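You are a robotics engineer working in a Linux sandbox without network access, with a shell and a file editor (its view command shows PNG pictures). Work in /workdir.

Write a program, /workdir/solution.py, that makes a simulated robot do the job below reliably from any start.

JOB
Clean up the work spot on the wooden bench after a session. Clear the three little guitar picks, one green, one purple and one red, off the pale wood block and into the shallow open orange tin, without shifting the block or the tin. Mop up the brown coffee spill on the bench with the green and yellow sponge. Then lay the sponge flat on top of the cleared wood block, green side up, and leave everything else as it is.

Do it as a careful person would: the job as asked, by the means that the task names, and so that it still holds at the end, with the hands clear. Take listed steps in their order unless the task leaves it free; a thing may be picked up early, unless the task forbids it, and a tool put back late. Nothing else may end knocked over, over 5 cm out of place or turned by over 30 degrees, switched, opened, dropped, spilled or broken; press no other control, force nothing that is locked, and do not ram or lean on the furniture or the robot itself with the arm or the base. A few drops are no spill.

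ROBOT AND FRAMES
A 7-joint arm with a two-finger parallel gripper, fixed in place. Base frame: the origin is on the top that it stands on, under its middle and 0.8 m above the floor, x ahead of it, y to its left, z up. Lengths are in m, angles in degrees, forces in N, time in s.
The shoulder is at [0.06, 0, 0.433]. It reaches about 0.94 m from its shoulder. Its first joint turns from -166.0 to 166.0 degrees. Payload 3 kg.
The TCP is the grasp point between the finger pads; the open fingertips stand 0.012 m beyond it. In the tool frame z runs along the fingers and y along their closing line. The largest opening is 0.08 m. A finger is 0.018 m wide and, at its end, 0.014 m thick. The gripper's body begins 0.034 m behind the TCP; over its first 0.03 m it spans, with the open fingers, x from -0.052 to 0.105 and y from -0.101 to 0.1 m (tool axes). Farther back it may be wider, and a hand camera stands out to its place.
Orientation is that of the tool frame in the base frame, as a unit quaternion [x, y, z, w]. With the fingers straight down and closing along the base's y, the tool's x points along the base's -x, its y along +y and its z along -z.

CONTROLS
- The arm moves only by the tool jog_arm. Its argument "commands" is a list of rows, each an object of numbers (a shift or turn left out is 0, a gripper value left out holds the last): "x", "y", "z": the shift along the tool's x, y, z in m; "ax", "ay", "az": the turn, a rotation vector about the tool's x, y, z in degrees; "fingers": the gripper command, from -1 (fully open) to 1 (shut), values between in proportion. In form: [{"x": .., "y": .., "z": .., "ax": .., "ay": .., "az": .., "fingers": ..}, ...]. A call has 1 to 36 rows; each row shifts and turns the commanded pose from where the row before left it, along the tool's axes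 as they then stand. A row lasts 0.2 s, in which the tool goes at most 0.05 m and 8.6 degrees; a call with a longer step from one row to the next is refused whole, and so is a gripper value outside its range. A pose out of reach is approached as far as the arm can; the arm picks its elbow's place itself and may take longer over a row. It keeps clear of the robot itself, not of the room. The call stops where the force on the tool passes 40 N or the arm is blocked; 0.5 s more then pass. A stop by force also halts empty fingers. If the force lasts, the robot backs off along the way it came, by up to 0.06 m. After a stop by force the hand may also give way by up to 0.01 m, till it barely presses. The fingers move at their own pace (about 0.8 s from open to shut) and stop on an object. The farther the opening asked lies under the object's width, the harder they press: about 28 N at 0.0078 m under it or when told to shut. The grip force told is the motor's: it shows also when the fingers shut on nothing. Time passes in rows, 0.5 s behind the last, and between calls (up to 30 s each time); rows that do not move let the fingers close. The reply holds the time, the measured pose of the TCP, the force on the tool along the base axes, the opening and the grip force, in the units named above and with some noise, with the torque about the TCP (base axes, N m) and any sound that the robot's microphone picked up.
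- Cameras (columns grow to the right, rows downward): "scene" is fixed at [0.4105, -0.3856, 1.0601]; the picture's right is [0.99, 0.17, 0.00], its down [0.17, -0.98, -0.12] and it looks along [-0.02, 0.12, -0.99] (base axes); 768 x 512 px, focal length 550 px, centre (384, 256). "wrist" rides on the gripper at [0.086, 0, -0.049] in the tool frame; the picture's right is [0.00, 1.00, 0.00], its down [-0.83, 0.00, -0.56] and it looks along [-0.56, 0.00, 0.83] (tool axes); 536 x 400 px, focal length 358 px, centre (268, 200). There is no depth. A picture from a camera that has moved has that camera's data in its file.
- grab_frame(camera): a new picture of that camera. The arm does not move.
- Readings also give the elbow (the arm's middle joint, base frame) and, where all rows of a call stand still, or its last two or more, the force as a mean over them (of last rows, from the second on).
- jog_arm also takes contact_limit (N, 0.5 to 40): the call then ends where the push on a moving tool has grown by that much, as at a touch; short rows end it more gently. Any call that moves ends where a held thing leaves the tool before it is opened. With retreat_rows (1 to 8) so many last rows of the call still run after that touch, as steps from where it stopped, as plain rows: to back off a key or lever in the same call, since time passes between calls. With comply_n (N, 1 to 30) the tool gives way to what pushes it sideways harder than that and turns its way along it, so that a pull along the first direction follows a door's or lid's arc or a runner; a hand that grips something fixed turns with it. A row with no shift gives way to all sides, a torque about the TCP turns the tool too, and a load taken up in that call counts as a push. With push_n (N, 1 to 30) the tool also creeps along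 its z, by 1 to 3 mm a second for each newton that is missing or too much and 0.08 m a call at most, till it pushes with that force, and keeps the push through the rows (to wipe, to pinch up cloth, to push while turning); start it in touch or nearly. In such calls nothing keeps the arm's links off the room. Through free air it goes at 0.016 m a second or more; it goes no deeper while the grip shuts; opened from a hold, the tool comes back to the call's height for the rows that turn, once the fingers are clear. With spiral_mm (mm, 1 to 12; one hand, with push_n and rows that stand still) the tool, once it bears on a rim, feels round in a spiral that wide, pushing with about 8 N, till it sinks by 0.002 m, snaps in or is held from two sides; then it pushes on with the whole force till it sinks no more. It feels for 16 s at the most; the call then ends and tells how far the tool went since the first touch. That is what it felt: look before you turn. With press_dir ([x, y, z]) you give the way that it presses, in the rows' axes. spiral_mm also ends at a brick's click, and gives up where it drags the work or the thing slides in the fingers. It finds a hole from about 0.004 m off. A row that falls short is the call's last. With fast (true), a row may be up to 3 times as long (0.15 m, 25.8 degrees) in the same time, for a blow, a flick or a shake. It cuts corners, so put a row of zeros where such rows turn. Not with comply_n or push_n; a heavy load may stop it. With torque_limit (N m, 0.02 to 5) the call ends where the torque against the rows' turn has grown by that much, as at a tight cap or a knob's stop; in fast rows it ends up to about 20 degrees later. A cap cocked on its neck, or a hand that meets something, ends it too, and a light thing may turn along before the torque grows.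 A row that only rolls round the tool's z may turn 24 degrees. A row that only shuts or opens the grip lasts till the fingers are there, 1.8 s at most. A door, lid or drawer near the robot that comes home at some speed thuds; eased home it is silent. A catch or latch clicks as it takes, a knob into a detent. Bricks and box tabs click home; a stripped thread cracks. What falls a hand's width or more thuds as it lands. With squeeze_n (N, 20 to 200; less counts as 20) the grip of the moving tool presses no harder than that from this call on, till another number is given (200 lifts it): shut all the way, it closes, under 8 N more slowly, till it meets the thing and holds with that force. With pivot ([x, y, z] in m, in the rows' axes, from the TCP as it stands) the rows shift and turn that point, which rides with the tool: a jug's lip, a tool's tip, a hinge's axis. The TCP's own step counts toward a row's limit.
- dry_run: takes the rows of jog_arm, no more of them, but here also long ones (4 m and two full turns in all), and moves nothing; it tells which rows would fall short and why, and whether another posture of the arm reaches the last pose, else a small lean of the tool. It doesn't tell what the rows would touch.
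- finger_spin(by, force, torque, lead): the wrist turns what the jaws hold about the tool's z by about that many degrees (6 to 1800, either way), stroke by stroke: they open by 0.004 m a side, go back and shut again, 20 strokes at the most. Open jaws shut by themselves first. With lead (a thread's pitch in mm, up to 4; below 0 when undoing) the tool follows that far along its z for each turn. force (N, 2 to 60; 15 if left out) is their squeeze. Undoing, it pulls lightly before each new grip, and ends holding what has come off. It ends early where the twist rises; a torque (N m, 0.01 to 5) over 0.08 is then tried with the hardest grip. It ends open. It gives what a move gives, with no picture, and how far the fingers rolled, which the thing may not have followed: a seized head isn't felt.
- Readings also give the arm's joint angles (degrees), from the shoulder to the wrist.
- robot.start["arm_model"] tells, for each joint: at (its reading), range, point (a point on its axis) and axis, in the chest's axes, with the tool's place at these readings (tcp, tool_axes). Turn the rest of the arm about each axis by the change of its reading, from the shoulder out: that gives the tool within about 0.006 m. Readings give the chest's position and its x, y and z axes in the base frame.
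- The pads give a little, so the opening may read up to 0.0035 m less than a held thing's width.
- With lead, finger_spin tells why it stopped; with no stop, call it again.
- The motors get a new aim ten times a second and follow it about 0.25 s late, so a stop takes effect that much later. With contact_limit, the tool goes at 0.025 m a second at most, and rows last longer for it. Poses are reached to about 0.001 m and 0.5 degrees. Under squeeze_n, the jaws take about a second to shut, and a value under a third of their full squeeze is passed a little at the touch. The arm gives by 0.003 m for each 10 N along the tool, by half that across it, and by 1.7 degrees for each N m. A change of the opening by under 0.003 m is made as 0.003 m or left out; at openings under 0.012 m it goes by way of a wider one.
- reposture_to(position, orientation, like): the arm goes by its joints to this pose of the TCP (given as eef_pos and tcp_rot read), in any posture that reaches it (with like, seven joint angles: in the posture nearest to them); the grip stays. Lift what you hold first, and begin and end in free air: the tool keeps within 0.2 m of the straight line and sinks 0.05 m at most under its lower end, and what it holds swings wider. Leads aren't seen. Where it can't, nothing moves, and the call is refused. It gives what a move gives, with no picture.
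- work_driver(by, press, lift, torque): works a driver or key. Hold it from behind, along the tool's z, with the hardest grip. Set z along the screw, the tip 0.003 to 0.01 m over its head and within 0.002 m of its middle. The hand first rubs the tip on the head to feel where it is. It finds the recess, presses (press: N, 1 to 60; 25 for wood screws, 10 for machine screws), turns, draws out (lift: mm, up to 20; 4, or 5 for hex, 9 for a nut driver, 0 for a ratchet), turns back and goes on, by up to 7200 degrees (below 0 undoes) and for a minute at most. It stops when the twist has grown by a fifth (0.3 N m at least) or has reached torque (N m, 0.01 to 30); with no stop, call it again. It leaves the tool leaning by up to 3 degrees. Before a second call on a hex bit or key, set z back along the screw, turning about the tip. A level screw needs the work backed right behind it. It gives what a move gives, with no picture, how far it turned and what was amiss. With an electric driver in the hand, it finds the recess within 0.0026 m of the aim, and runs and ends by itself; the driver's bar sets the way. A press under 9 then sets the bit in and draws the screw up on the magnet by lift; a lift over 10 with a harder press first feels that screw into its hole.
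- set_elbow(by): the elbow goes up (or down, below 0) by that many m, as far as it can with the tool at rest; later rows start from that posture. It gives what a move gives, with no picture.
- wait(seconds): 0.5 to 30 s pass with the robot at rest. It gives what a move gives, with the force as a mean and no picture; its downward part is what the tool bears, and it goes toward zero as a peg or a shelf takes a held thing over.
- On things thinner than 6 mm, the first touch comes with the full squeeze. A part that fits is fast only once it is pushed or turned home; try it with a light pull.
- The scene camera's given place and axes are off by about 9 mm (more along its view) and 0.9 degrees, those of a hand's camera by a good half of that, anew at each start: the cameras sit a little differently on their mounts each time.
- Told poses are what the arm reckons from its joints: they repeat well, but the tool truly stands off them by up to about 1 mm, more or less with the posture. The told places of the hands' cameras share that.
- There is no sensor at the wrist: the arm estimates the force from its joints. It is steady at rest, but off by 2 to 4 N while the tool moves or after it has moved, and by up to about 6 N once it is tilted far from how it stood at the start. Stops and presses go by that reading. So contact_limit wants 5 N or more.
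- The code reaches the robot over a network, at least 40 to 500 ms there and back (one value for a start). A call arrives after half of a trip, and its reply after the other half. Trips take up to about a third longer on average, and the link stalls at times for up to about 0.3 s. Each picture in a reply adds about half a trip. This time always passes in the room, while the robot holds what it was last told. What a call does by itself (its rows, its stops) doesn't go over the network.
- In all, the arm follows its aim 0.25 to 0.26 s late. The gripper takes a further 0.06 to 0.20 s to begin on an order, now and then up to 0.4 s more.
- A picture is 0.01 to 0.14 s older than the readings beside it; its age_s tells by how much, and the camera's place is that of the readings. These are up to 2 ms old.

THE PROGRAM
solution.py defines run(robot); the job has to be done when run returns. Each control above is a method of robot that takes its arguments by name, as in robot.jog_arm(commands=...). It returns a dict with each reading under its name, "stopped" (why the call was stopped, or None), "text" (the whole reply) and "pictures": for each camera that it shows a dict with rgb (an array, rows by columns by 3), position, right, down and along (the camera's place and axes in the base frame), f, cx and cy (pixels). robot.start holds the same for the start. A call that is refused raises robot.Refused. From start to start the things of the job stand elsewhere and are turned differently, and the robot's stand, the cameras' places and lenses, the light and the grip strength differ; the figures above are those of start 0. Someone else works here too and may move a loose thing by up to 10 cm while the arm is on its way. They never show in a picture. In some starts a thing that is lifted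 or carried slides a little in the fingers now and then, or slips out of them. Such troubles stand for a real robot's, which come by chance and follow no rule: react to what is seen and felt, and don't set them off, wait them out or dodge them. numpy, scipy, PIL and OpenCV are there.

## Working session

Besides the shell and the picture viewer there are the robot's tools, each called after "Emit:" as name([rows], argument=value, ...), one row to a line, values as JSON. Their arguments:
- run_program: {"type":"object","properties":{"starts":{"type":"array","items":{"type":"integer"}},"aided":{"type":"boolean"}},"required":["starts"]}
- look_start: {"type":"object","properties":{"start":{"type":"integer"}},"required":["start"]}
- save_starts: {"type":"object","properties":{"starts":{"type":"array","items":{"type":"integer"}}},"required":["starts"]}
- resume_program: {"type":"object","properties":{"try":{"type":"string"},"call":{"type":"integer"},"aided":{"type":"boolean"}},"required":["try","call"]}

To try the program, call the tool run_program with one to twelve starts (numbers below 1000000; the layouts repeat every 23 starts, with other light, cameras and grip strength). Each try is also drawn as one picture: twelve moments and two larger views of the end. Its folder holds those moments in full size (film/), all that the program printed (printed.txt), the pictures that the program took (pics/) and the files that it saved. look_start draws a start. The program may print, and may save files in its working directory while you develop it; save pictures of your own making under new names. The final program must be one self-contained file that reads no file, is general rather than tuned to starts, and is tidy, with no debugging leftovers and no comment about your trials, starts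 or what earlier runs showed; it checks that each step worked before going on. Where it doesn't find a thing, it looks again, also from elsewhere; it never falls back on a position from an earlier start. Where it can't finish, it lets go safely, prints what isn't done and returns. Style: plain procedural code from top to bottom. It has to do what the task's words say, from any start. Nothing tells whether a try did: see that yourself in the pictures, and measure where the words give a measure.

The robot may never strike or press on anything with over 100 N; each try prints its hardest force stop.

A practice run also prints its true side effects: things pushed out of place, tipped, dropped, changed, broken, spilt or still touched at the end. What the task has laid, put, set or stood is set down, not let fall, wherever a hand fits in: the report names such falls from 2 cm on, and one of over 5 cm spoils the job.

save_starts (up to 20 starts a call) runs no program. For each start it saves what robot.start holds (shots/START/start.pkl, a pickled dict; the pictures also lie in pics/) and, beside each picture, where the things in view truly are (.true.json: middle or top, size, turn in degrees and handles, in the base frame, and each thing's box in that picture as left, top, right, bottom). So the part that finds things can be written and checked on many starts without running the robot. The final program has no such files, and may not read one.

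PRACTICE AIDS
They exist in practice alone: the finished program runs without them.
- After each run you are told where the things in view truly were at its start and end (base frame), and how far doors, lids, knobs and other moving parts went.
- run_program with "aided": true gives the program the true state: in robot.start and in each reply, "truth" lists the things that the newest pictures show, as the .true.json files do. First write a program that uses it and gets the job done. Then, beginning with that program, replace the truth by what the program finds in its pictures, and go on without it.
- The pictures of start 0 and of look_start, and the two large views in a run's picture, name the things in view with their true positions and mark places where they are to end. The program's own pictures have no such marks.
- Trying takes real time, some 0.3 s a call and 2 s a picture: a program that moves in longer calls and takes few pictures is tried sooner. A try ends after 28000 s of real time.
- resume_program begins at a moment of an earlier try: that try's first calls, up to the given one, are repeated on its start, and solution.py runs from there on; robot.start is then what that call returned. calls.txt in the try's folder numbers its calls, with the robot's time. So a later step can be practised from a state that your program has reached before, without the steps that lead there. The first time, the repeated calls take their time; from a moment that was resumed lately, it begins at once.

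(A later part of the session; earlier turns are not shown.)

Emit:
run_program(starts=[200,201,202,203,204,205,206,207,208,209,210,211], aided=false)

```text
start 200: the program ran to its end; ended at 335 s after 248 calls; force stops 0; side effects: none; picture: runs/035_start200/film.png
truly, at the start (base frame, m): guitar pick middle [0.386, -0.205, 0.046], turned -45.0 degrees; orange pick tin middle [0.366, -0.088, 0.01], turned -36.0 degrees; guitar pick middle [0.422, -0.24, 0.046], turned -45.0 degrees; guitar pick middle [0.439, -0.269, 0.046], turned 35.0 degrees; sponge middle [0.51, -0.623, 0.016]; wood block middle [0.423, -0.239, 0.023], turned -45.0 degrees; egg shaker middle [0.571, -0.359, 0.02], turned -15.0 degrees; metronome tempo weight middle [0.709, -0.349, 0.14], slid to 0.04 (shut 0.0, open 0.075); metronome release switch middle [0.691, -0.367, 0.036], turned to -7.0 degrees (shut -7.0, open 7.0); metronome pendulum middle [0.713, -0.345, 0.047], turned to -0.0 degrees (shut -32.0, open 32.0); backup drive erase key middle [0.578, -0.108, 0.053], slid to -0.0 (shut 0.0, open 0.002); metronome middle [0.736, -0.322, 0.11], turned -45.0 degrees; backup drive copy key middle [0.528, -0.059, 0.053], slid to -0.0 (shut 0.0, open 0.002); rechargeable cell middle [0.277, -0.05, 0.006], turned -45.0 degrees
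truly, at the end (base frame, m): guitar pick middle [0.36, -0.097, 0.005], turned -13.0 degrees; orange pick tin middle [0.366, -0.088, 0.01], turned -36.0 degrees; guitar pick middle [0.358, -0.085, 0.006], turned 76.0 degrees; guitar pick middle [0.377, -0.074, 0.006], turned -11.0 degrees; sponge middle [0.51, -0.623, 0.016]; wood block middle [0.422, -0.239, 0.023], turned -45.0 degrees; backup drive copy key middle [0.528, -0.059, 0.053], slid to -0.0 (shut 0.0, open 0.002); rechargeable cell middle [0.277, -0.05, 0.006], turned -45.0 degrees; rechargeable cell middle [0.251, -0.024, 0.006], turned -45.0 degrees; mug middle [0.453, 0.184, 0.048], turned -5.0 degrees; rechargeable cell middle [0.226, 0.001, 0.006], turned -45.0 degrees; rechargeable cell middle [0.2, 0.027, 0.006], turned -45.0 degrees; backup drive erase key middle [0.578, -0.108, 0.053], slid to -0.0 (shut 0.0, open 0.002); cell tester test key middle [0.163, 0.098, 0.031], slid to -0.0 (shut 0.0, open 0.002); backup drive middle [0.594, -0.042, 0.025], turned -45.0 degrees; cell tester middle [0.161, 0.122, 0.014], turned -45.0 degrees
truly, parts that move: metronome tempo weight slides from 0 (shut) to 75 (open) mm: 40 at the start, 40 to 40 on the way, 40 at the end; metronome release switch turns from -7 (shut) to 7 (open) degrees: -7 at the start, -7 to -7 on the way, -7 at the end; metronome pendulum turns from -32 (shut) to 32 (open) degrees: -0 at the start, -0 to -0 on the way, -0 at the end; backup drive erase key slides from 0 (shut) to 2 (open) mm: -0 at the start, -0 to -0 on the way, -0 at the end; backup drive copy key slides from 0 (shut) to 2 (open) mm: -0 at the start, -0 to -0 on the way, -0 at the end; cell tester test key slides from 0 (shut) to 2 (open) mm: -0 at the start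, -0 to -0 on the way, -0 at the end; cell charger refresh key slides from 0 (shut) to 2 (open) mm: -0 at the start, -0 to -0 on the way, -0 at the end; metronome winding key turns from 0 (shut) to 360 (open) degrees: 0 at the start, 0 to 0 on the way, 0 at the end
Stopped, as the sponge wasn't found.
Not done, or not seen to be: mopping up the spill; laying the sponge on the block.

start 201: the program ran to its end; ended at 261 s after 193 calls; force stops 0; side effects: none; picture: runs/035_start201/film.png
truly, at the start (base frame, m): guitar pick middle [0.382, -0.141, 0.046], turned -173.0 degrees; orange pick tin middle [0.634, 0.005, 0.01], turned -144.0 degrees; guitar pick middle [0.343, -0.128, 0.046], turned 180.0 degrees; guitar pick middle [0.313, -0.116, 0.046], turned 7.0 degrees; sponge middle [0.272, 0.069, 0.016]; wood block middle [0.343, -0.13, 0.023], turned 180.0 degrees; backup drive copy key middle [0.285, -0.332, 0.053], slid to -0.0 (shut 0.0, open 0.002); rechargeable cell middle [0.58, -0.161, 0.006], turned 180.0 degrees; rechargeable cell middle [0.616, -0.161, 0.006], turned 180.0 degrees; backup drive erase key middle [0.215, -0.332, 0.053], slid to -0.0 (shut 0.0, open 0.002); rechargeable cell middle [0.652, -0.161, 0.006], turned 180.0 degrees; mug middle [0.51, -0.45, 0.048], turned -140.0 degrees; rechargeable cell middle [0.688, -0.161, 0.006], turned 180.0 degrees; backup drive middle [0.25, -0.39, 0.025], turned 180.0 degrees; egg shaker middle [0.153, -0.15, 0.02], turned -150.0 degrees; metronome tempo weight middle [0.063, -0.255, 0.14], slid to 0.04 (shut 0.0, open 0.075)
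truly, at the end (base frame, m): guitar pick middle [0.647, -0.008, 0.006], turned -167.0 degrees; orange pick tin middle [0.634, 0.005, 0.01], turned -144.0 degrees; guitar pick middle [0.621, 0.027, 0.006], turned -167.0 degrees; guitar pick middle [0.632, 0.008, 0.005], turned 58.0 degrees; sponge middle [0.345, -0.13, 0.061]; wood block middle [0.343, -0.131, 0.023], turned -180.0 degrees; egg shaker middle [0.153, -0.15, 0.02], turned -150.0 degrees; metronome tempo weight middle [0.063, -0.255, 0.14], slid to 0.04 (shut 0.0, open 0.075); rechargeable cell middle [0.58, -0.161, 0.006], turned 180.0 degrees; metronome release switch middle [0.063, -0.229, 0.036], turned to -7.0 degrees (shut -7.0, open 7.0); metronome pendulum middle [0.063, -0.26, 0.047], turned to -0.0 degrees (shut -32.0, open 32.0); metronome middle [0.063, -0.293, 0.11], turned 180.0 degrees; rechargeable cell middle [0.616, -0.161, 0.006], turned 180.0 degrees; rechargeable cell middle [0.652, -0.161, 0.006], turned 180.0 degrees; mug middle [0.51, -0.45, 0.048], turned -140.0 degrees; rechargeable cell middle [0.688, -0.161, 0.006], turned 180.0 degrees
truly, parts that move: backup drive copy key slides from 0 (shut) to 2 (open) mm: -0 at the start, -0 to -0 on the way, -0 at the end; backup drive erase key slides from 0 (shut) to 2 (open) mm: -0 at the start, -0 to -0 on the way, -0 at the end; metronome tempo weight slides from 0 (shut) to 75 (open) mm: 40 at the start, 40 to 40 on the way, 40 at the end; metronome release switch turns from -7 (shut) to 7 (open) degrees: -7 at the start, -7 to -7 on the way, -7 at the end; metronome pendulum turns from -32 (shut) to 32 (open) degrees: -0 at the start, -0 to -0 on the way, -0 at the end; cell tester test key slides from 0 (shut) to 2 (open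) mm: -0 at the start, -0 to -0 on the way, -0 at the end; cell charger refresh key slides from 0 (shut) to 2 (open) mm: -0 at the start, -0 to -0 on the way, -0 at the end; metronome winding key turns from 0 (shut) to 360 (open) degrees: 0 at the start, 0 to 0 on the way, 0 at the end
All done.

start 202: the program ran to its end; ended at 314 s after 202 calls; force stops 0; side effects: none; picture: runs/035_start202/film.png
truly, at the start (base frame, m): guitar pick middle [0.353, 0.143, 0.046], turned -140.0 degrees; orange pick tin middle [0.108, 0.269, 0.01], turned 38.0 degrees; guitar pick middle [0.382, 0.128, 0.046], turned 0.0 degrees; guitar pick middle [0.408, 0.127, 0.046], turned -109.0 degrees; sponge middle [0.61, 0.037, 0.016]; wood block middle [0.382, 0.13, 0.023], turned 0.0 degrees; egg shaker middle [0.572, 0.15, 0.02], turned 30.0 degrees
truly, at the end (base frame, m): guitar pick middle [0.11, 0.28, 0.006], turned -60.0 degrees; orange pick tin middle [0.108, 0.269, 0.01], turned 39.0 degrees; guitar pick middle [0.112, 0.276, 0.008], turned 150.0 degrees; guitar pick middle [0.107, 0.267, 0.005], turned 17.0 degrees; sponge middle [0.383, 0.132, 0.061]; wood block middle [0.384, 0.131, 0.023], turned 0.0 degrees; backup drive copy key middle [0.365, 0.332, 0.053], slid to -0.0 (shut 0.0, open 0.002); backup drive erase key middle [0.435, 0.332, 0.053], slid to -0.0 (shut 0.0, open 0.002); egg shaker middle [0.572, 0.15, 0.02], turned 30.0 degrees; rechargeable cell middle [0.145, 0.161, 0.006], turned 0.0 degrees; backup drive middle [0.4, 0.39, 0.025], turned 0.0 degrees; metronome tempo weight middle [0.662, 0.255, 0.14], slid to 0.04 (shut 0.0, open 0.075); metronome release switch middle [0.662, 0.229, 0.036], turned to -7.0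 degrees (shut -7.0, open 7.0); metronome pendulum middle [0.662, 0.26, 0.047], turned to -0.0 degrees (shut -32.0, open 32.0); metronome middle [0.662, 0.293, 0.11], turned 0.0 degrees; mug middle [0.14, 0.45, 0.048], turned 40.0 degrees
truly, parts that move: metronome tempo weight slides from 0 (shut) to 75 (open) mm: 40 at the start, 40 to 40 on the way, 40 at the end; backup drive copy key slides from 0 (shut) to 2 (open) mm: -0 at the start, -0 to -0 on the way, -0 at the end; backup drive erase key slides from 0 (shut) to 2 (open) mm: -0 at the start, -0 to -0 on the way, -0 at the end; metronome pendulum turns from -32 (shut) to 32 (open) degrees: -0 at the start, -0 to -0 on the way, -0 at the end; metronome release switch turns from -7 (shut) to 7 (open) degrees: -7 at the start, -7 to -7 on the way, -7 at the end; metronome winding key turns from 0 (shut) to 360 (open) degrees: 0 at the start, 0 to 0 on the way, 0 at the end; cell charger refresh key slides from 0 (shut) to 2 (open) mm: -0 at the start, -0 to -0 on the way, -0 at the end; cell tester test key slides from 0 (shut) to 2 (open) mm: -0 at the start, -0 to -0 on the way, -0 at the end
All done.

start 203: the program ran to its end; ended at 273 s after 194 calls; force stops 0; side effects: none; picture: runs/035_start203/film.png
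truly, at the start (base frame, m): guitar pick middle [0.39, 0.123, 0.046], turned -107.0 degrees; orange pick tin middle [0.282, 0.124, 0.01], turned 175.0 degrees; guitar pick middle [0.43, 0.128, 0.046], turned 0.0 degrees; guitar pick middle [0.461, 0.118, 0.046], turned 173.0 degrees; sponge middle [0.712, 0.015, 0.016]; wood block middle [0.43, 0.13, 0.023], turned 0.0 degrees; backup drive copy key middle [0.415, 0.332, 0.053], slid to -0.0 (shut 0.0, open 0.002); backup drive erase key middle [0.485, 0.332, 0.053], slid to -0.0 (shut 0.0, open 0.002); egg shaker middle [0.62, 0.15, 0.02], turned 30.0 degrees; metronome tempo weight middle [0.71, 0.255, 0.14], slid to 0.04 (shut 0.0, open 0.075); backup drive middle [0.45, 0.39, 0.025], turned 0.0 degrees; rechargeable cell middle [0.193, 0.16, 0.006], turned 0.0 degrees; metronome release switch middle [0.71, 0.229, 0.036], turned to -7.0 degrees (shut -7.0, open 7.0); metronome pendulum middle [0.71, 0.26, 0.047], turned to -0.0 degrees (shut -32.0, open 32.0); metronome middle [0.71, 0.293, 0.11], turned 0.0 degrees; rechargeable cell middle [0.157, 0.16, 0.006], turned 0.0 degrees
truly, at the end (base frame, m): guitar pick middle [0.293, 0.119, 0.005], turned -118.0 degrees; orange pick tin middle [0.282, 0.124, 0.01], turned 175.0 degrees; guitar pick middle [0.275, 0.13, 0.006], turned 62.0 degrees; guitar pick middle [0.295, 0.133, 0.007], turned -117.0 degrees; sponge middle [0.43, 0.13, 0.061]; wood block middle [0.43, 0.13, 0.023], turned 0.0 degrees; backup drive erase key middle [0.485, 0.332, 0.053], slid to -0.0 (shut 0.0, open 0.002); egg shaker middle [0.62, 0.15, 0.02], turned 30.0 degrees; rechargeable cell middle [0.193, 0.16, 0.006], turned 0.0 degrees; backup drive middle [0.45, 0.39, 0.025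], turned 0.0 degrees; metronome tempo weight middle [0.71, 0.255, 0.14], slid to 0.04 (shut 0.0, open 0.075); metronome release switch middle [0.71, 0.229, 0.036], turned to -7.0 degrees (shut -7.0, open 7.0); metronome pendulum middle [0.71, 0.26, 0.047], turned to -0.0 degrees (shut -32.0, open 32.0); metronome middle [0.71, 0.293, 0.11], turned 0.0 degrees
truly, parts that move: backup drive copy key slides from 0 (shut) to 2 (open) mm: -0 at the start, -0 to -0 on the way, -0 at the end; backup drive erase key slides from 0 (shut) to 2 (open) mm: -0 at the start, -0 to -0 on the way, -0 at the end; metronome tempo weight slides from 0 (shut) to 75 (open) mm: 40 at the start, 40 to 40 on the way, 40 at the end; metronome release switch turns from -7 (shut) to 7 (open) degrees: -7 at the start, -7 to -7 on the way, -7 at the end; metronome pendulum turns from -32 (shut) to 32 (open) degrees: -0 at the start, -0 to -0 on the way, -0 at the end; metronome winding key turns from 0 (shut) to 360 (open) degrees: 0 at the start, 0 to 0 on the way, 0 at the end
All done.

start 204: the program ran to its end; ended at 249 s after 190 calls; force stops 0; side effects: none; picture: runs/035_start204/film.png
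truly, at the start (base frame, m): guitar pick middle [0.395, 0.124, 0.046], turned -94.0 degrees; orange pick tin middle [0.262, 0.267, 0.01], turned -159.0 degrees; guitar pick middle [0.443, 0.128, 0.046], turned 0.0 degrees; guitar pick middle [0.504, 0.141, 0.046], turned 151.0 degrees; sponge middle [0.417, -0.052, 0.016]; wood block middle [0.443, 0.13, 0.023], turned 0.0 degrees; backup drive copy key middle [0.415, 0.332, 0.053], slid to -0.0 (shut 0.0, open 0.002); backup drive erase key middle [0.485, 0.332, 0.053], slid to -0.0 (shut 0.0, open 0.002); backup drive middle [0.45, 0.39, 0.025], turned 0.0 degrees; backup drive cord middle [0.492, 0.573, 0.034]; metronome tempo weight middle [0.723, 0.255, 0.14], slid to 0.04 (shut 0.0, open 0.075); metronome middle [0.723, 0.293, 0.11], turned 0.0 degrees; rechargeable cell middle [0.206, 0.161, 0.006], turned 0.0 degrees; rechargeable cell middle [0.17, 0.161, 0.006], turned 0.0 degrees; egg shaker middle [0.633, 0.15, 0.02], turned 30.0 degrees; metronome pendulum middle [0.723, 0.26, 0.047], turned to -0.0 degrees (shut -32.0, open 32.0)
truly, at the end (base frame, m): guitar pick middle [0.27, 0.275, 0.005], turned -46.0 degrees; orange pick tin middle [0.262, 0.267, 0.01], turned -159.0 degrees; sponge middle [0.44, 0.131, 0.061]; wood block middle [0.442, 0.13, 0.023], turned 0.0 degrees; backup drive copy key middle [0.415, 0.332, 0.053], slid to -0.0 (shut 0.0, open 0.002); backup drive erase key middle [0.485, 0.332, 0.053], slid to -0.0 (shut 0.0, open 0.002); egg shaker middle [0.633, 0.15, 0.02], turned 30.0 degrees; backup drive middle [0.45, 0.39, 0.025], turned 0.0 degrees; metronome tempo weight middle [0.723, 0.255, 0.14], slid to 0.04 (shut 0.0, open 0.075); metronome release switch middle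 [0.723, 0.229, 0.036], turned to -7.0 degrees (shut -7.0, open 7.0); metronome pendulum middle [0.723, 0.26, 0.047], turned to -0.0 degrees (shut -32.0, open 32.0); metronome middle [0.723, 0.293, 0.11], turned 0.0 degrees
truly, parts that move: backup drive copy key slides from 0 (shut) to 2 (open) mm: -0 at the start, -0 to -0 on the way, -0 at the end; backup drive erase key slides from 0 (shut) to 2 (open) mm: -0 at the start, -0 to -0 on the way, -0 at the end; metronome tempo weight slides from 0 (shut) to 75 (open) mm: 40 at the start, 40 to 40 on the way, 40 at the end; metronome pendulum turns from -32 (shut) to 32 (open) degrees: -0 at the start, -0 to -0 on the way, -0 at the end; metronome release switch turns from -7 (shut) to 7 (open) degrees: -7 at the start, -7 to -7 on the way, -7 at the end; cell charger refresh key slides from 0 (shut) to 2 (open) mm: -0 at the start, -0 to -0 on the way, -0 at the end
All done.

start 205: the program ran to its end; ended at 315 s after 186 calls; force stops 0; side effects: none; picture: runs/035_start205/film.png
truly, at the start (base frame, m): guitar pick middle [0.41, 0.115, 0.046], turned 86.0 degrees; orange pick tin middle [0.415, 0.234, 0.01], turned -59.0 degrees; guitar pick middle [0.458, 0.128, 0.046], turned 0.0 degrees; guitar pick middle [0.491, 0.126, 0.046], turned 130.0 degrees; sponge middle [0.705, -0.085, 0.016]; wood block middle [0.458, 0.13, 0.023], turned 0.0 degrees; egg shaker middle [0.648, 0.15, 0.02], turned 30.0 degrees
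truly, at the end (base frame, m): guitar pick middle [0.416, 0.224, 0.005], turned 53.0 degrees; orange pick tin middle [0.415, 0.234, 0.01], turned -59.0 degrees; guitar pick middle [0.425, 0.229, 0.006], turned -4.0 degrees; guitar pick middle [0.401, 0.24, 0.006], turned 39.0 degrees; sponge middle [0.458, 0.129, 0.061]; wood block middle [0.458, 0.129, 0.023], turned 0.0 degrees; backup drive copy key middle [0.415, 0.332, 0.053], slid to -0.0 (shut 0.0, open 0.002); backup drive erase key middle [0.485, 0.332, 0.053], slid to -0.0 (shut 0.0, open 0.002); egg shaker middle [0.648, 0.15, 0.02], turned 30.0 degrees; rechargeable cell middle [0.221, 0.161, 0.006], turned 0.0 degrees; backup drive middle [0.45, 0.39, 0.025], turned 0.0 degrees; rechargeable cell middle [0.185, 0.161, 0.006], turned 0.0 degrees; metronome tempo weight middle [0.738, 0.255, 0.14], slid to 0.04 (shut 0.0, open 0.075); rechargeable cell middle [0.149, 0.161, 0.006], turned 0.0 degrees; metronome release switch middle [0.738, 0.229, 0.036], turned to -7.0 degrees (shut -7.0, open 7.0); metronome pendulum middle [0.738, 0.26, 0.047], turned to -0.0 degrees (shut -32.0, open 32.0)
truly, parts that move: metronome tempo weight slides from 0 (shut) to 75 (open) mm: 40 at the start, 40 to 40 on the way, 40 at the end; backup drive erase key slides from 0 (shut) to 2 (open) mm: -0 at the start, -0 to -0 on the way, -0 at the end; backup drive copy key slides from 0 (shut) to 2 (open) mm: -0 at the start, -0 to -0 on the way, -0 at the end; metronome release switch turns from -7 (shut) to 7 (open) degrees: -7 at the start, -7 to -7 on the way, -7 at the end; metronome pendulum turns from -32 (shut) to 32 (open) degrees: -0 at the start, -0 to -0 on the way, -0 at the end
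All done.

start 206: the program ran to its end; ended at 304 s after 225 calls; force stops 0; side effects: none; picture: runs/035_start206/film.png
truly, at the start (base frame, m): guitar pick middle [0.58, 0.104, 0.046], turned -29.0 degrees; orange pick tin middle [0.622, -0.031, 0.01], turned 43.0 degrees; guitar pick middle [0.6, 0.089, 0.046], turned 0.0 degrees; guitar pick middle [0.643, 0.078, 0.046], turned 128.0 degrees; sponge middle [0.92, 0.054, 0.016]; wood block middle [0.6, 0.091, 0.023], turned 0.0 degrees
truly, at the end (base frame, m): guitar pick middle [0.602, -0.013, 0.005], turned 33.0 degrees; orange pick tin middle [0.622, -0.031, 0.01], turned 43.0 degrees; guitar pick middle [0.605, -0.017, 0.006], turned 20.0 degrees; guitar pick middle [0.63, -0.034, 0.005], turned 109.0 degrees; sponge middle [0.601, 0.09, 0.061]; wood block middle [0.6, 0.09, 0.023], turned 0.0 degrees; egg shaker middle [0.792, 0.116, 0.02], turned 32.0 degrees; backup drive copy key middle [0.615, 0.332, 0.053], slid to -0.0 (shut 0.0, open 0.002); backup drive erase key middle [0.685, 0.332, 0.053], slid to -0.0 (shut 0.0, open 0.002); metronome tempo weight middle [0.88, 0.216, 0.14], slid to 0.04 (shut 0.0, open 0.075); backup drive middle [0.65, 0.39, 0.025], turned 0.0 degrees; metronome release switch middle [0.88, 0.19, 0.036], turned to -7.0 degrees (shut -7.0, open 7.0); metronome pendulum middle [0.88, 0.221, 0.047], turned to -0.0 degrees (shut -32.0, open 32.0); metronome middle [0.88, 0.254, 0.11], turned 0.0 degrees; mug middle [0.39, 0.45, 0.048], turned 40.0 degrees; metronome winding key middle [0.953, 0.273, 0.04], turned to 0.0 degrees (shut 0.0, open 360.0)
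truly, parts that move: backup drive copy key slides from 0 (shut) to 2 (open) mm: -0 at the start, -0 to -0 on the way, -0 at the end; backup drive erase key slides from 0 (shut) to 2 (open) mm: -0 at the start, -0 to -0 on the way, -0 at the end; metronome tempo weight slides from 0 (shut) to 75 (open) mm: 40 at the start, 40 to 40 on the way, 40 at the end; metronome release switch turns from -7 (shut) to 7 (open) degrees: -7 at the start, -7 to -7 on the way, -7 at the end; metronome pendulum turns from -32 (shut) to 32 (open) degrees: -0 at the start, -0 to -0 on the way, -0 at the end; metronome winding key turns from 0 (shut) to 360 (open) degrees: 0 at the start, 0 to 0 on the way, 0 at the end; cell tester test key slides from 0 (shut) to 2 (open) mm: -0 at the start, -0 to -0 on the way, -0 at the end
All done.

start 207: the program ran to its end; ended at 268 s after 196 calls; force stops 0; side effects: none; picture: runs/035_start207/film.png
truly, at the start (base frame, m): guitar pick middle [0.433, -0.195, 0.046], turned -140.0 degrees; orange pick tin middle [0.309, -0.17, 0.01], turned 140.0 degrees; guitar pick middle [0.463, -0.244, 0.046], turned -45.0 degrees; guitar pick middle [0.499, -0.279, 0.046], turned -45.0 degrees; sponge middle [0.66, -0.528, 0.016]; wood block middle [0.465, -0.243, 0.023], turned -45.0 degrees
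truly, at the end (base frame, m): orange pick tin middle [0.309, -0.17, 0.01], turned 140.0 degrees; guitar pick middle [0.324, -0.149, 0.006], turned -63.0 degrees; sponge middle [0.468, -0.244, 0.061]; wood block middle [0.466, -0.243, 0.023], turned -45.0 degrees; backup drive copy key middle [0.599, -0.129, 0.053], slid to -0.0 (shut 0.0, open 0.002); backup drive erase key middle [0.648, -0.179, 0.053], slid to -0.0 (shut 0.0, open 0.002); egg shaker middle [0.613, -0.363, 0.02], turned -15.0 degrees; rechargeable cell middle [0.319, -0.053, 0.006], turned -45.0 degrees; backup drive middle [0.665, -0.113, 0.025], turned -45.0 degrees; rechargeable cell middle [0.293, -0.028, 0.006], turned -45.0 degrees; metronome tempo weight middle [0.751, -0.352, 0.14], slid to 0.04 (shut 0.0, open 0.075); rechargeable cell middle [0.268, -0.002, 0.006], turned -45.0 degrees; metronome release switch middle [0.733, -0.37, 0.036], turned to -7.0 degrees (shut -7.0, open 7.0); metronome pendulum middle [0.754, -0.349, 0.047], turned to -0.0 degrees (shut -32.0, open 32.0); metronome middle [0.777, -0.326, 0.11], turned -45.0 degrees; rechargeable cell middle [0.242, 0.023, 0.006], turned -45.0 degrees
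truly, parts that move: backup drive copy key slides from 0 (shut) to 2 (open) mm: -0 at the start, -0 to -0 on the way, -0 at the end; backup drive erase key slides from 0 (shut) to 2 (open) mm: -0 at the start, -0 to -0 on the way, -0 at the end; metronome tempo weight slides from 0 (shut) to 75 (open) mm: 40 at the start, 40 to 40 on the way, 40 at the end; metronome release switch turns from -7 (shut) to 7 (open) degrees: -7 at the start, -7 to -7 on the way, -7 at the end; metronome pendulum turns from -32 (shut) to 32 (open) degrees: -0 at the start, -0 to -0 on the way, -0 at the end; cell tester test key slides from 0 (shut) to 2 (open) mm: -0 at the start, -0 to -0 on the way, -0 at the end; metronome winding key turns from 0 (shut) to 360 (open) degrees: 0 at the start, 0 to 0 on the way, 0 at the end; cell charger refresh key slides from 0 (shut) to 2 (open) mm: -0 at the start, -0 to -0 on the way, -0 at the end
All done.

start 208: the program ran to its end; ended at 301 s after 226 calls; force stops 0; side effects: none; picture: runs/035_start208/film.png
truly, at the start (base frame, m): guitar pick middle [0.387, 0.117, 0.046], turned -139.0 degrees; orange pick tin middle [0.3, 0.278, 0.01], turned 113.0 degrees; guitar pick middle [0.444, 0.128, 0.046], turned 0.0 degrees; guitar pick middle [0.488, 0.14, 0.046], turned -168.0 degrees; sponge middle [0.725, 0.025, 0.016]; wood block middle [0.444, 0.13, 0.023], turned 0.0 degrees; egg shaker middle [0.634, 0.15, 0.02], turned 30.0 degrees
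truly, at the end (base frame, m): guitar pick middle [0.288, 0.277, 0.005], turned -105.0 degrees; orange pick tin middle [0.3, 0.278, 0.01], turned 113.0 degrees; guitar pick middle [0.321, 0.283, 0.005], turned 90.0 degrees; guitar pick middle [0.284, 0.269, 0.006], turned 90.0 degrees; sponge middle [0.444, 0.129, 0.061]; wood block middle [0.445, 0.13, 0.023], turned 0.0 degrees; backup drive copy key middle [0.415, 0.332, 0.053], slid to -0.0 (shut 0.0, open 0.002); backup drive erase key middle [0.485, 0.332, 0.053], slid to -0.0 (shut 0.0, open 0.002); egg shaker middle [0.634, 0.15, 0.02], turned 30.0 degrees; backup drive middle [0.45, 0.39, 0.025], turned 0.0 degrees; metronome tempo weight middle [0.724, 0.255, 0.14], slid to 0.04 (shut 0.0, open 0.075); metronome release switch middle [0.724, 0.229, 0.036], turned to -7.0 degrees (shut -7.0, open 7.0); metronome pendulum middle [0.724, 0.26, 0.047], turned to -0.0 degrees (shut -32.0, open 32.0); metronome middle [0.724, 0.293, 0.11], turned 0.0 degrees; mug middle [0.19, 0.45, 0.048], turned 40.0 degrees
truly, parts that move: metronome tempo weight slides from 0 (shut) to 75 (open) mm: 40 at the start, 40 to 40 on the way, 40 at the end; backup drive erase key slides from 0 (shut) to 2 (open) mm: -0 at the start, -0 to -0 on the way, -0 at the end; backup drive copy key slides from 0 (shut) to 2 (open) mm: -0 at the start, -0 to -0 on the way, -0 at the end; metronome release switch turns from -7 (shut) to 7 (open) degrees: -7 at the start, -7 to -7 on the way, -7 at the end; metronome pendulum turns from -32 (shut) to 32 (open) degrees: -0 at the start, -0 to -0 on the way, -0 at the end; cell charger refresh key slides from 0 (shut) to 2 (open) mm: -0 at the start, -0 to -0 on the way, -0 at the end; metronome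 winding key turns from 0 (shut) to 360 (open) degrees: 0 at the start, 0 to 0 on the way, 0 at the end
All done.

start 209: the program ran to its end; ended at 329 s after 201 calls; force stops 0; side effects: none; picture: runs/035_start209/film.png
truly, at the start (base frame, m): guitar pick middle [0.667, 0.103, 0.046], turned -175.0 degrees; orange pick tin middle [0.508, 0.278, 0.01], turned -140.0 degrees; guitar pick middle [0.7, 0.099, 0.046], turned 0.0 degrees; guitar pick middle [0.738, 0.119, 0.046], turned 180.0 degrees; sponge middle [0.881, -0.01, 0.016]; wood block middle [0.7, 0.101, 0.023], turned 0.0 degrees
truly, at the end (base frame, m): guitar pick middle [0.517, 0.286, 0.006], turned -153.0 degrees; orange pick tin middle [0.508, 0.278, 0.01], turned -140.0 degrees; guitar pick middle [0.495, 0.299, 0.006], turned 62.0 degrees; guitar pick middle [0.51, 0.278, 0.005], turned -163.0 degrees; sponge middle [0.699, 0.101, 0.061]; wood block middle [0.7, 0.102, 0.023], turned 0.0 degrees; backup drive copy key middle [0.715, 0.332, 0.053], slid to -0.0 (shut 0.0, open 0.002); egg shaker middle [0.89, 0.121, 0.02], turned 30.0 degrees; backup drive erase key middle [0.785, 0.332, 0.053], slid to -0.0 (shut 0.0, open 0.002); backup drive middle [0.75, 0.39, 0.025], turned 0.0 degrees; metronome release switch middle [0.98, 0.2, 0.036], turned to -7.0 degrees (shut -7.0, open 7.0); metronome pendulum middle [0.98, 0.231, 0.047], turned to -0.0 degrees (shut -32.0, open 32.0); metronome middle [0.98, 0.264, 0.11], turned 0.0 degrees; rechargeable cell middle [0.355, 0.132, 0.006], turned 0.0 degrees; mug middle [0.49, 0.45, 0.048], turned 40.0 degrees; cell tester test key middle [0.278, 0.155, 0.031], slid to -0.0 (shut 0.0, open 0.002)
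truly, parts that move: cell tester test key slides from 0 (shut) to 2 (open) mm: -0 at the start, -0 to -0 on the way, -0 at the end; backup drive copy key slides from 0 (shut) to 2 (open) mm: -0 at the start, -0 to -0 on the way, -0 at the end; backup drive erase key slides from 0 (shut) to 2 (open) mm: -0 at the start, -0 to -0 on the way, -0 at the end; metronome release switch turns from -7 (shut) to 7 (open) degrees: -7 at the start, -7 to -7 on the way, -7 at the end; metronome pendulum turns from -32 (shut) to 32 (open) degrees: -0 at the start, -0 to -0 on the way, -0 at the end; cell charger refresh key slides from 0 (shut) to 2 (open) mm: -0 at the start, -0 to -0 on the way, -0 at the end
All done.

start 210: the program ran to its end; ended at 323 s after 203 calls; force stops 0; side effects: none; picture: runs/035_start210/film.png
truly, at the start (base frame, m): guitar pick middle [0.266, 0.447, 0.046], turned 45.0 degrees; orange pick tin middle [0.18, 0.27, 0.01], turned -123.0 degrees; guitar pick middle [0.301, 0.482, 0.046], turned 45.0 degrees; guitar pick middle [0.314, 0.513, 0.046], turned -170.0 degrees; sponge middle [0.489, 0.517, 0.016]; wood block middle [0.3, 0.484, 0.023], turned 45.0 degrees
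truly, at the end (base frame, m): orange pick tin middle [0.18, 0.27, 0.01], turned -123.0 degrees; guitar pick middle [0.177, 0.278, 0.008], turned 124.0 degrees; guitar pick middle [0.192, 0.281, 0.006], turned 169.0 degrees; sponge middle [0.301, 0.484, 0.061]; wood block middle [0.3, 0.483, 0.023], turned 45.0 degrees; backup drive erase key middle [0.179, 0.648, 0.053], slid to -0.0 (shut 0.0, open 0.002); egg shaker middle [0.42, 0.632, 0.02], turned 75.0 degrees; backup drive middle [0.113, 0.665, 0.025], turned 45.0 degrees; rechargeable cell middle [0.085, 0.312, 0.006], turned 45.0 degrees; metronome tempo weight middle [0.41, 0.77, 0.14], slid to 0.04 (shut 0.0, open 0.075); rechargeable cell middle [0.06, 0.287, 0.006], turned 45.0 degrees; metronome release switch middle [0.428, 0.752, 0.036], turned to -7.0 degrees (shut -7.0, open 7.0); metronome pendulum middle [0.406, 0.774, 0.047], turned to -0.0 degrees (shut -32.0, open 32.0); metronome middle [0.383, 0.796, 0.11], turned 45.0 degrees; rechargeable cell middle [0.034, 0.261, 0.006], turned 45.0 degrees; mug middle [-0.113, 0.523, 0.048], turned 85.0 degrees
truly, parts that move: backup drive copy key slides from 0 (shut) to 2 (open) mm: -0 at the start, -0 to -0 on the way, -0 at the end; backup drive erase key slides from 0 (shut) to 2 (open) mm: -0 at the start, -0 to -0 on the way, -0 at the end; metronome tempo weight slides from 0 (shut) to 75 (open) mm: 40 at the start, 40 to 40 on the way, 40 at the end; metronome release switch turns from -7 (shut) to 7 (open) degrees: -7 at the start, -7 to -7 on the way, -7 at the end; metronome pendulum turns from -32 (shut) to 32 (open) degrees: -0 at the start, -0 to -0 on the way, -0 at the end; cell tester test key slides from 0 (shut) to 2 (open) mm: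 -0 at the start, -0 to -0 on the way, -0 at the end; metronome winding key turns from 0 (shut) to 360 (open) degrees: 0 at the start, 0 to 0 on the way, 0 at the end
All done.

start 211: the program ran to its end; ended at 88 s after 67 calls; force stops 1, the hardest at 40 N; side effects: none; picture: runs/035_start211/film.png
truly, at the start (base frame, m): guitar pick middle [0.463, 0.138, 0.046], turned 117.0 degrees; orange pick tin middle [0.21, 0.308, 0.01], turned 153.0 degrees; guitar pick middle [0.49, 0.128, 0.046], turned 0.0 degrees; guitar pick middle [0.427, 0.142, 0.046], turned -59.0 degrees; sponge middle [0.654, -0.057, 0.016]; wood block middle [0.49, 0.13, 0.023], turned 0.0 degrees; backup drive erase key middle [0.485, 0.332, 0.053], slid to -0.0 (shut 0.0, open 0.002); backup drive copy key middle [0.415, 0.332, 0.053], slid to -0.0 (shut 0.0, open 0.002); metronome tempo weight middle [0.77, 0.255, 0.14], slid to 0.04 (shut 0.0, open 0.075); backup drive middle [0.45, 0.39, 0.025], turned 0.0 degrees; egg shaker middle [0.68, 0.15, 0.02], turned 30.0 degrees; metronome middle [0.77, 0.293, 0.11], turned 0.0 degrees; metronome pendulum middle [0.77, 0.26, 0.047], turned to -0.0 degrees (shut -32.0, open 32.0); metronome release switch middle [0.77, 0.229, 0.036], turned to -7.0 degrees (shut -7.0, open 7.0); rechargeable cell middle [0.253, 0.161, 0.006], turned 0.0 degrees; rechargeable cell middle [0.217, 0.161, 0.006], turned 0.0 degrees
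truly, at the end (base frame, m): guitar pick middle [0.461, 0.139, 0.046], turned 116.0 degrees; orange pick tin middle [0.21, 0.308, 0.01], turned 153.0 degrees; guitar pick middle [0.49, 0.129, 0.046], turned 0.0 degrees; guitar pick middle [0.428, 0.142, 0.046], turned -59.0 degrees; sponge middle [0.654, -0.057, 0.016]; wood block middle [0.49, 0.13, 0.023], turned 0.0 degrees; rechargeable cell middle [0.253, 0.161, 0.006], turned 0.0 degrees; egg shaker middle [0.68, 0.15, 0.02], turned 30.0 degrees; backup drive middle [0.45, 0.39, 0.025], turned 0.0 degrees; rechargeable cell middle [0.217, 0.161, 0.006], turned 0.0 degrees; metronome tempo weight middle [0.77, 0.255, 0.14], slid to 0.04 (shut 0.0, open 0.075); rechargeable cell middle [0.181, 0.161, 0.006], turned 0.0 degrees; metronome release switch middle [0.77, 0.229, 0.036], turned to -7.0 degrees (shut -7.0, open 7.0); metronome pendulum middle [0.77, 0.26, 0.047], turned to -0.0 degrees (shut -32.0, open 32.0); rechargeable cell middle [0.145, 0.161, 0.006], turned 0.0 degrees; metronome middle [0.77, 0.293, 0.11], turned 0.0 degrees
truly, parts that move: backup drive erase key slides from 0 (shut) to 2 (open) mm: -0 at the start, -0 to -0 on the way, -0 at the end; backup drive copy key slides from 0 (shut) to 2 (open) mm: -0 at the start, -0 to -0 on the way, -0 at the end; metronome tempo weight slides from 0 (shut) to 75 (open) mm: 40 at the start, 40 to 40 on the way, 40 at the end; metronome pendulum turns from -32 (shut) to 32 (open) degrees: -0 at the start, -0 to -0 on the way, -0 at the end; metronome release switch turns from -7 (shut) to 7 (open) degrees: -7 at the start, -7 to -7 on the way, -7 at the end; cell charger refresh key slides from 0 (shut) to 2 (open) mm: -0 at the start, -0 to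 -0 on the way, -0 at the end
Stopped, as the arm was stopped on its way.
Not done, or not seen to be: putting all picks into the tin; mopping up the spill; laying the sponge on the block.
```

```bash
cd /workdir; ls runs | tail -20; ls runs/035*211*; cat runs/035*211*/printed.txt; tail -12 runs/035*211*/calls.txt | cut -c1-400
```

```text
033_start1137
033_start1139
034_start1047
034_start106
034_start1081
034_start1131
034_start1137
034_start1139
035_start200
035_start201
035_start202
035_start203
035_start204
035_start205
035_start206
035_start207
035_start208
035_start209
035_start210
035_start211
calls.txt
film
film.png
pics
printed.txt
solution.py
Stopped, as the arm was stopped on its way.
Not done, or not seen to be: putting all picks into the tin; mopping up the spill; laying the sponge on the block.
56 72.2 s jog_arm
57 72.3 s grab_frame
58 73.5 s jog_arm
59 75.1 s jog_arm
60 76.0 s reposture_to
61 77.4 s reposture_to
62 79.4 s reposture_to
63 81.5 s jog_arm
64 84.3 s jog_arm
65 85.4 s jog_arm
66 86.2 s jog_arm
67 87.9 s jog_arm
```

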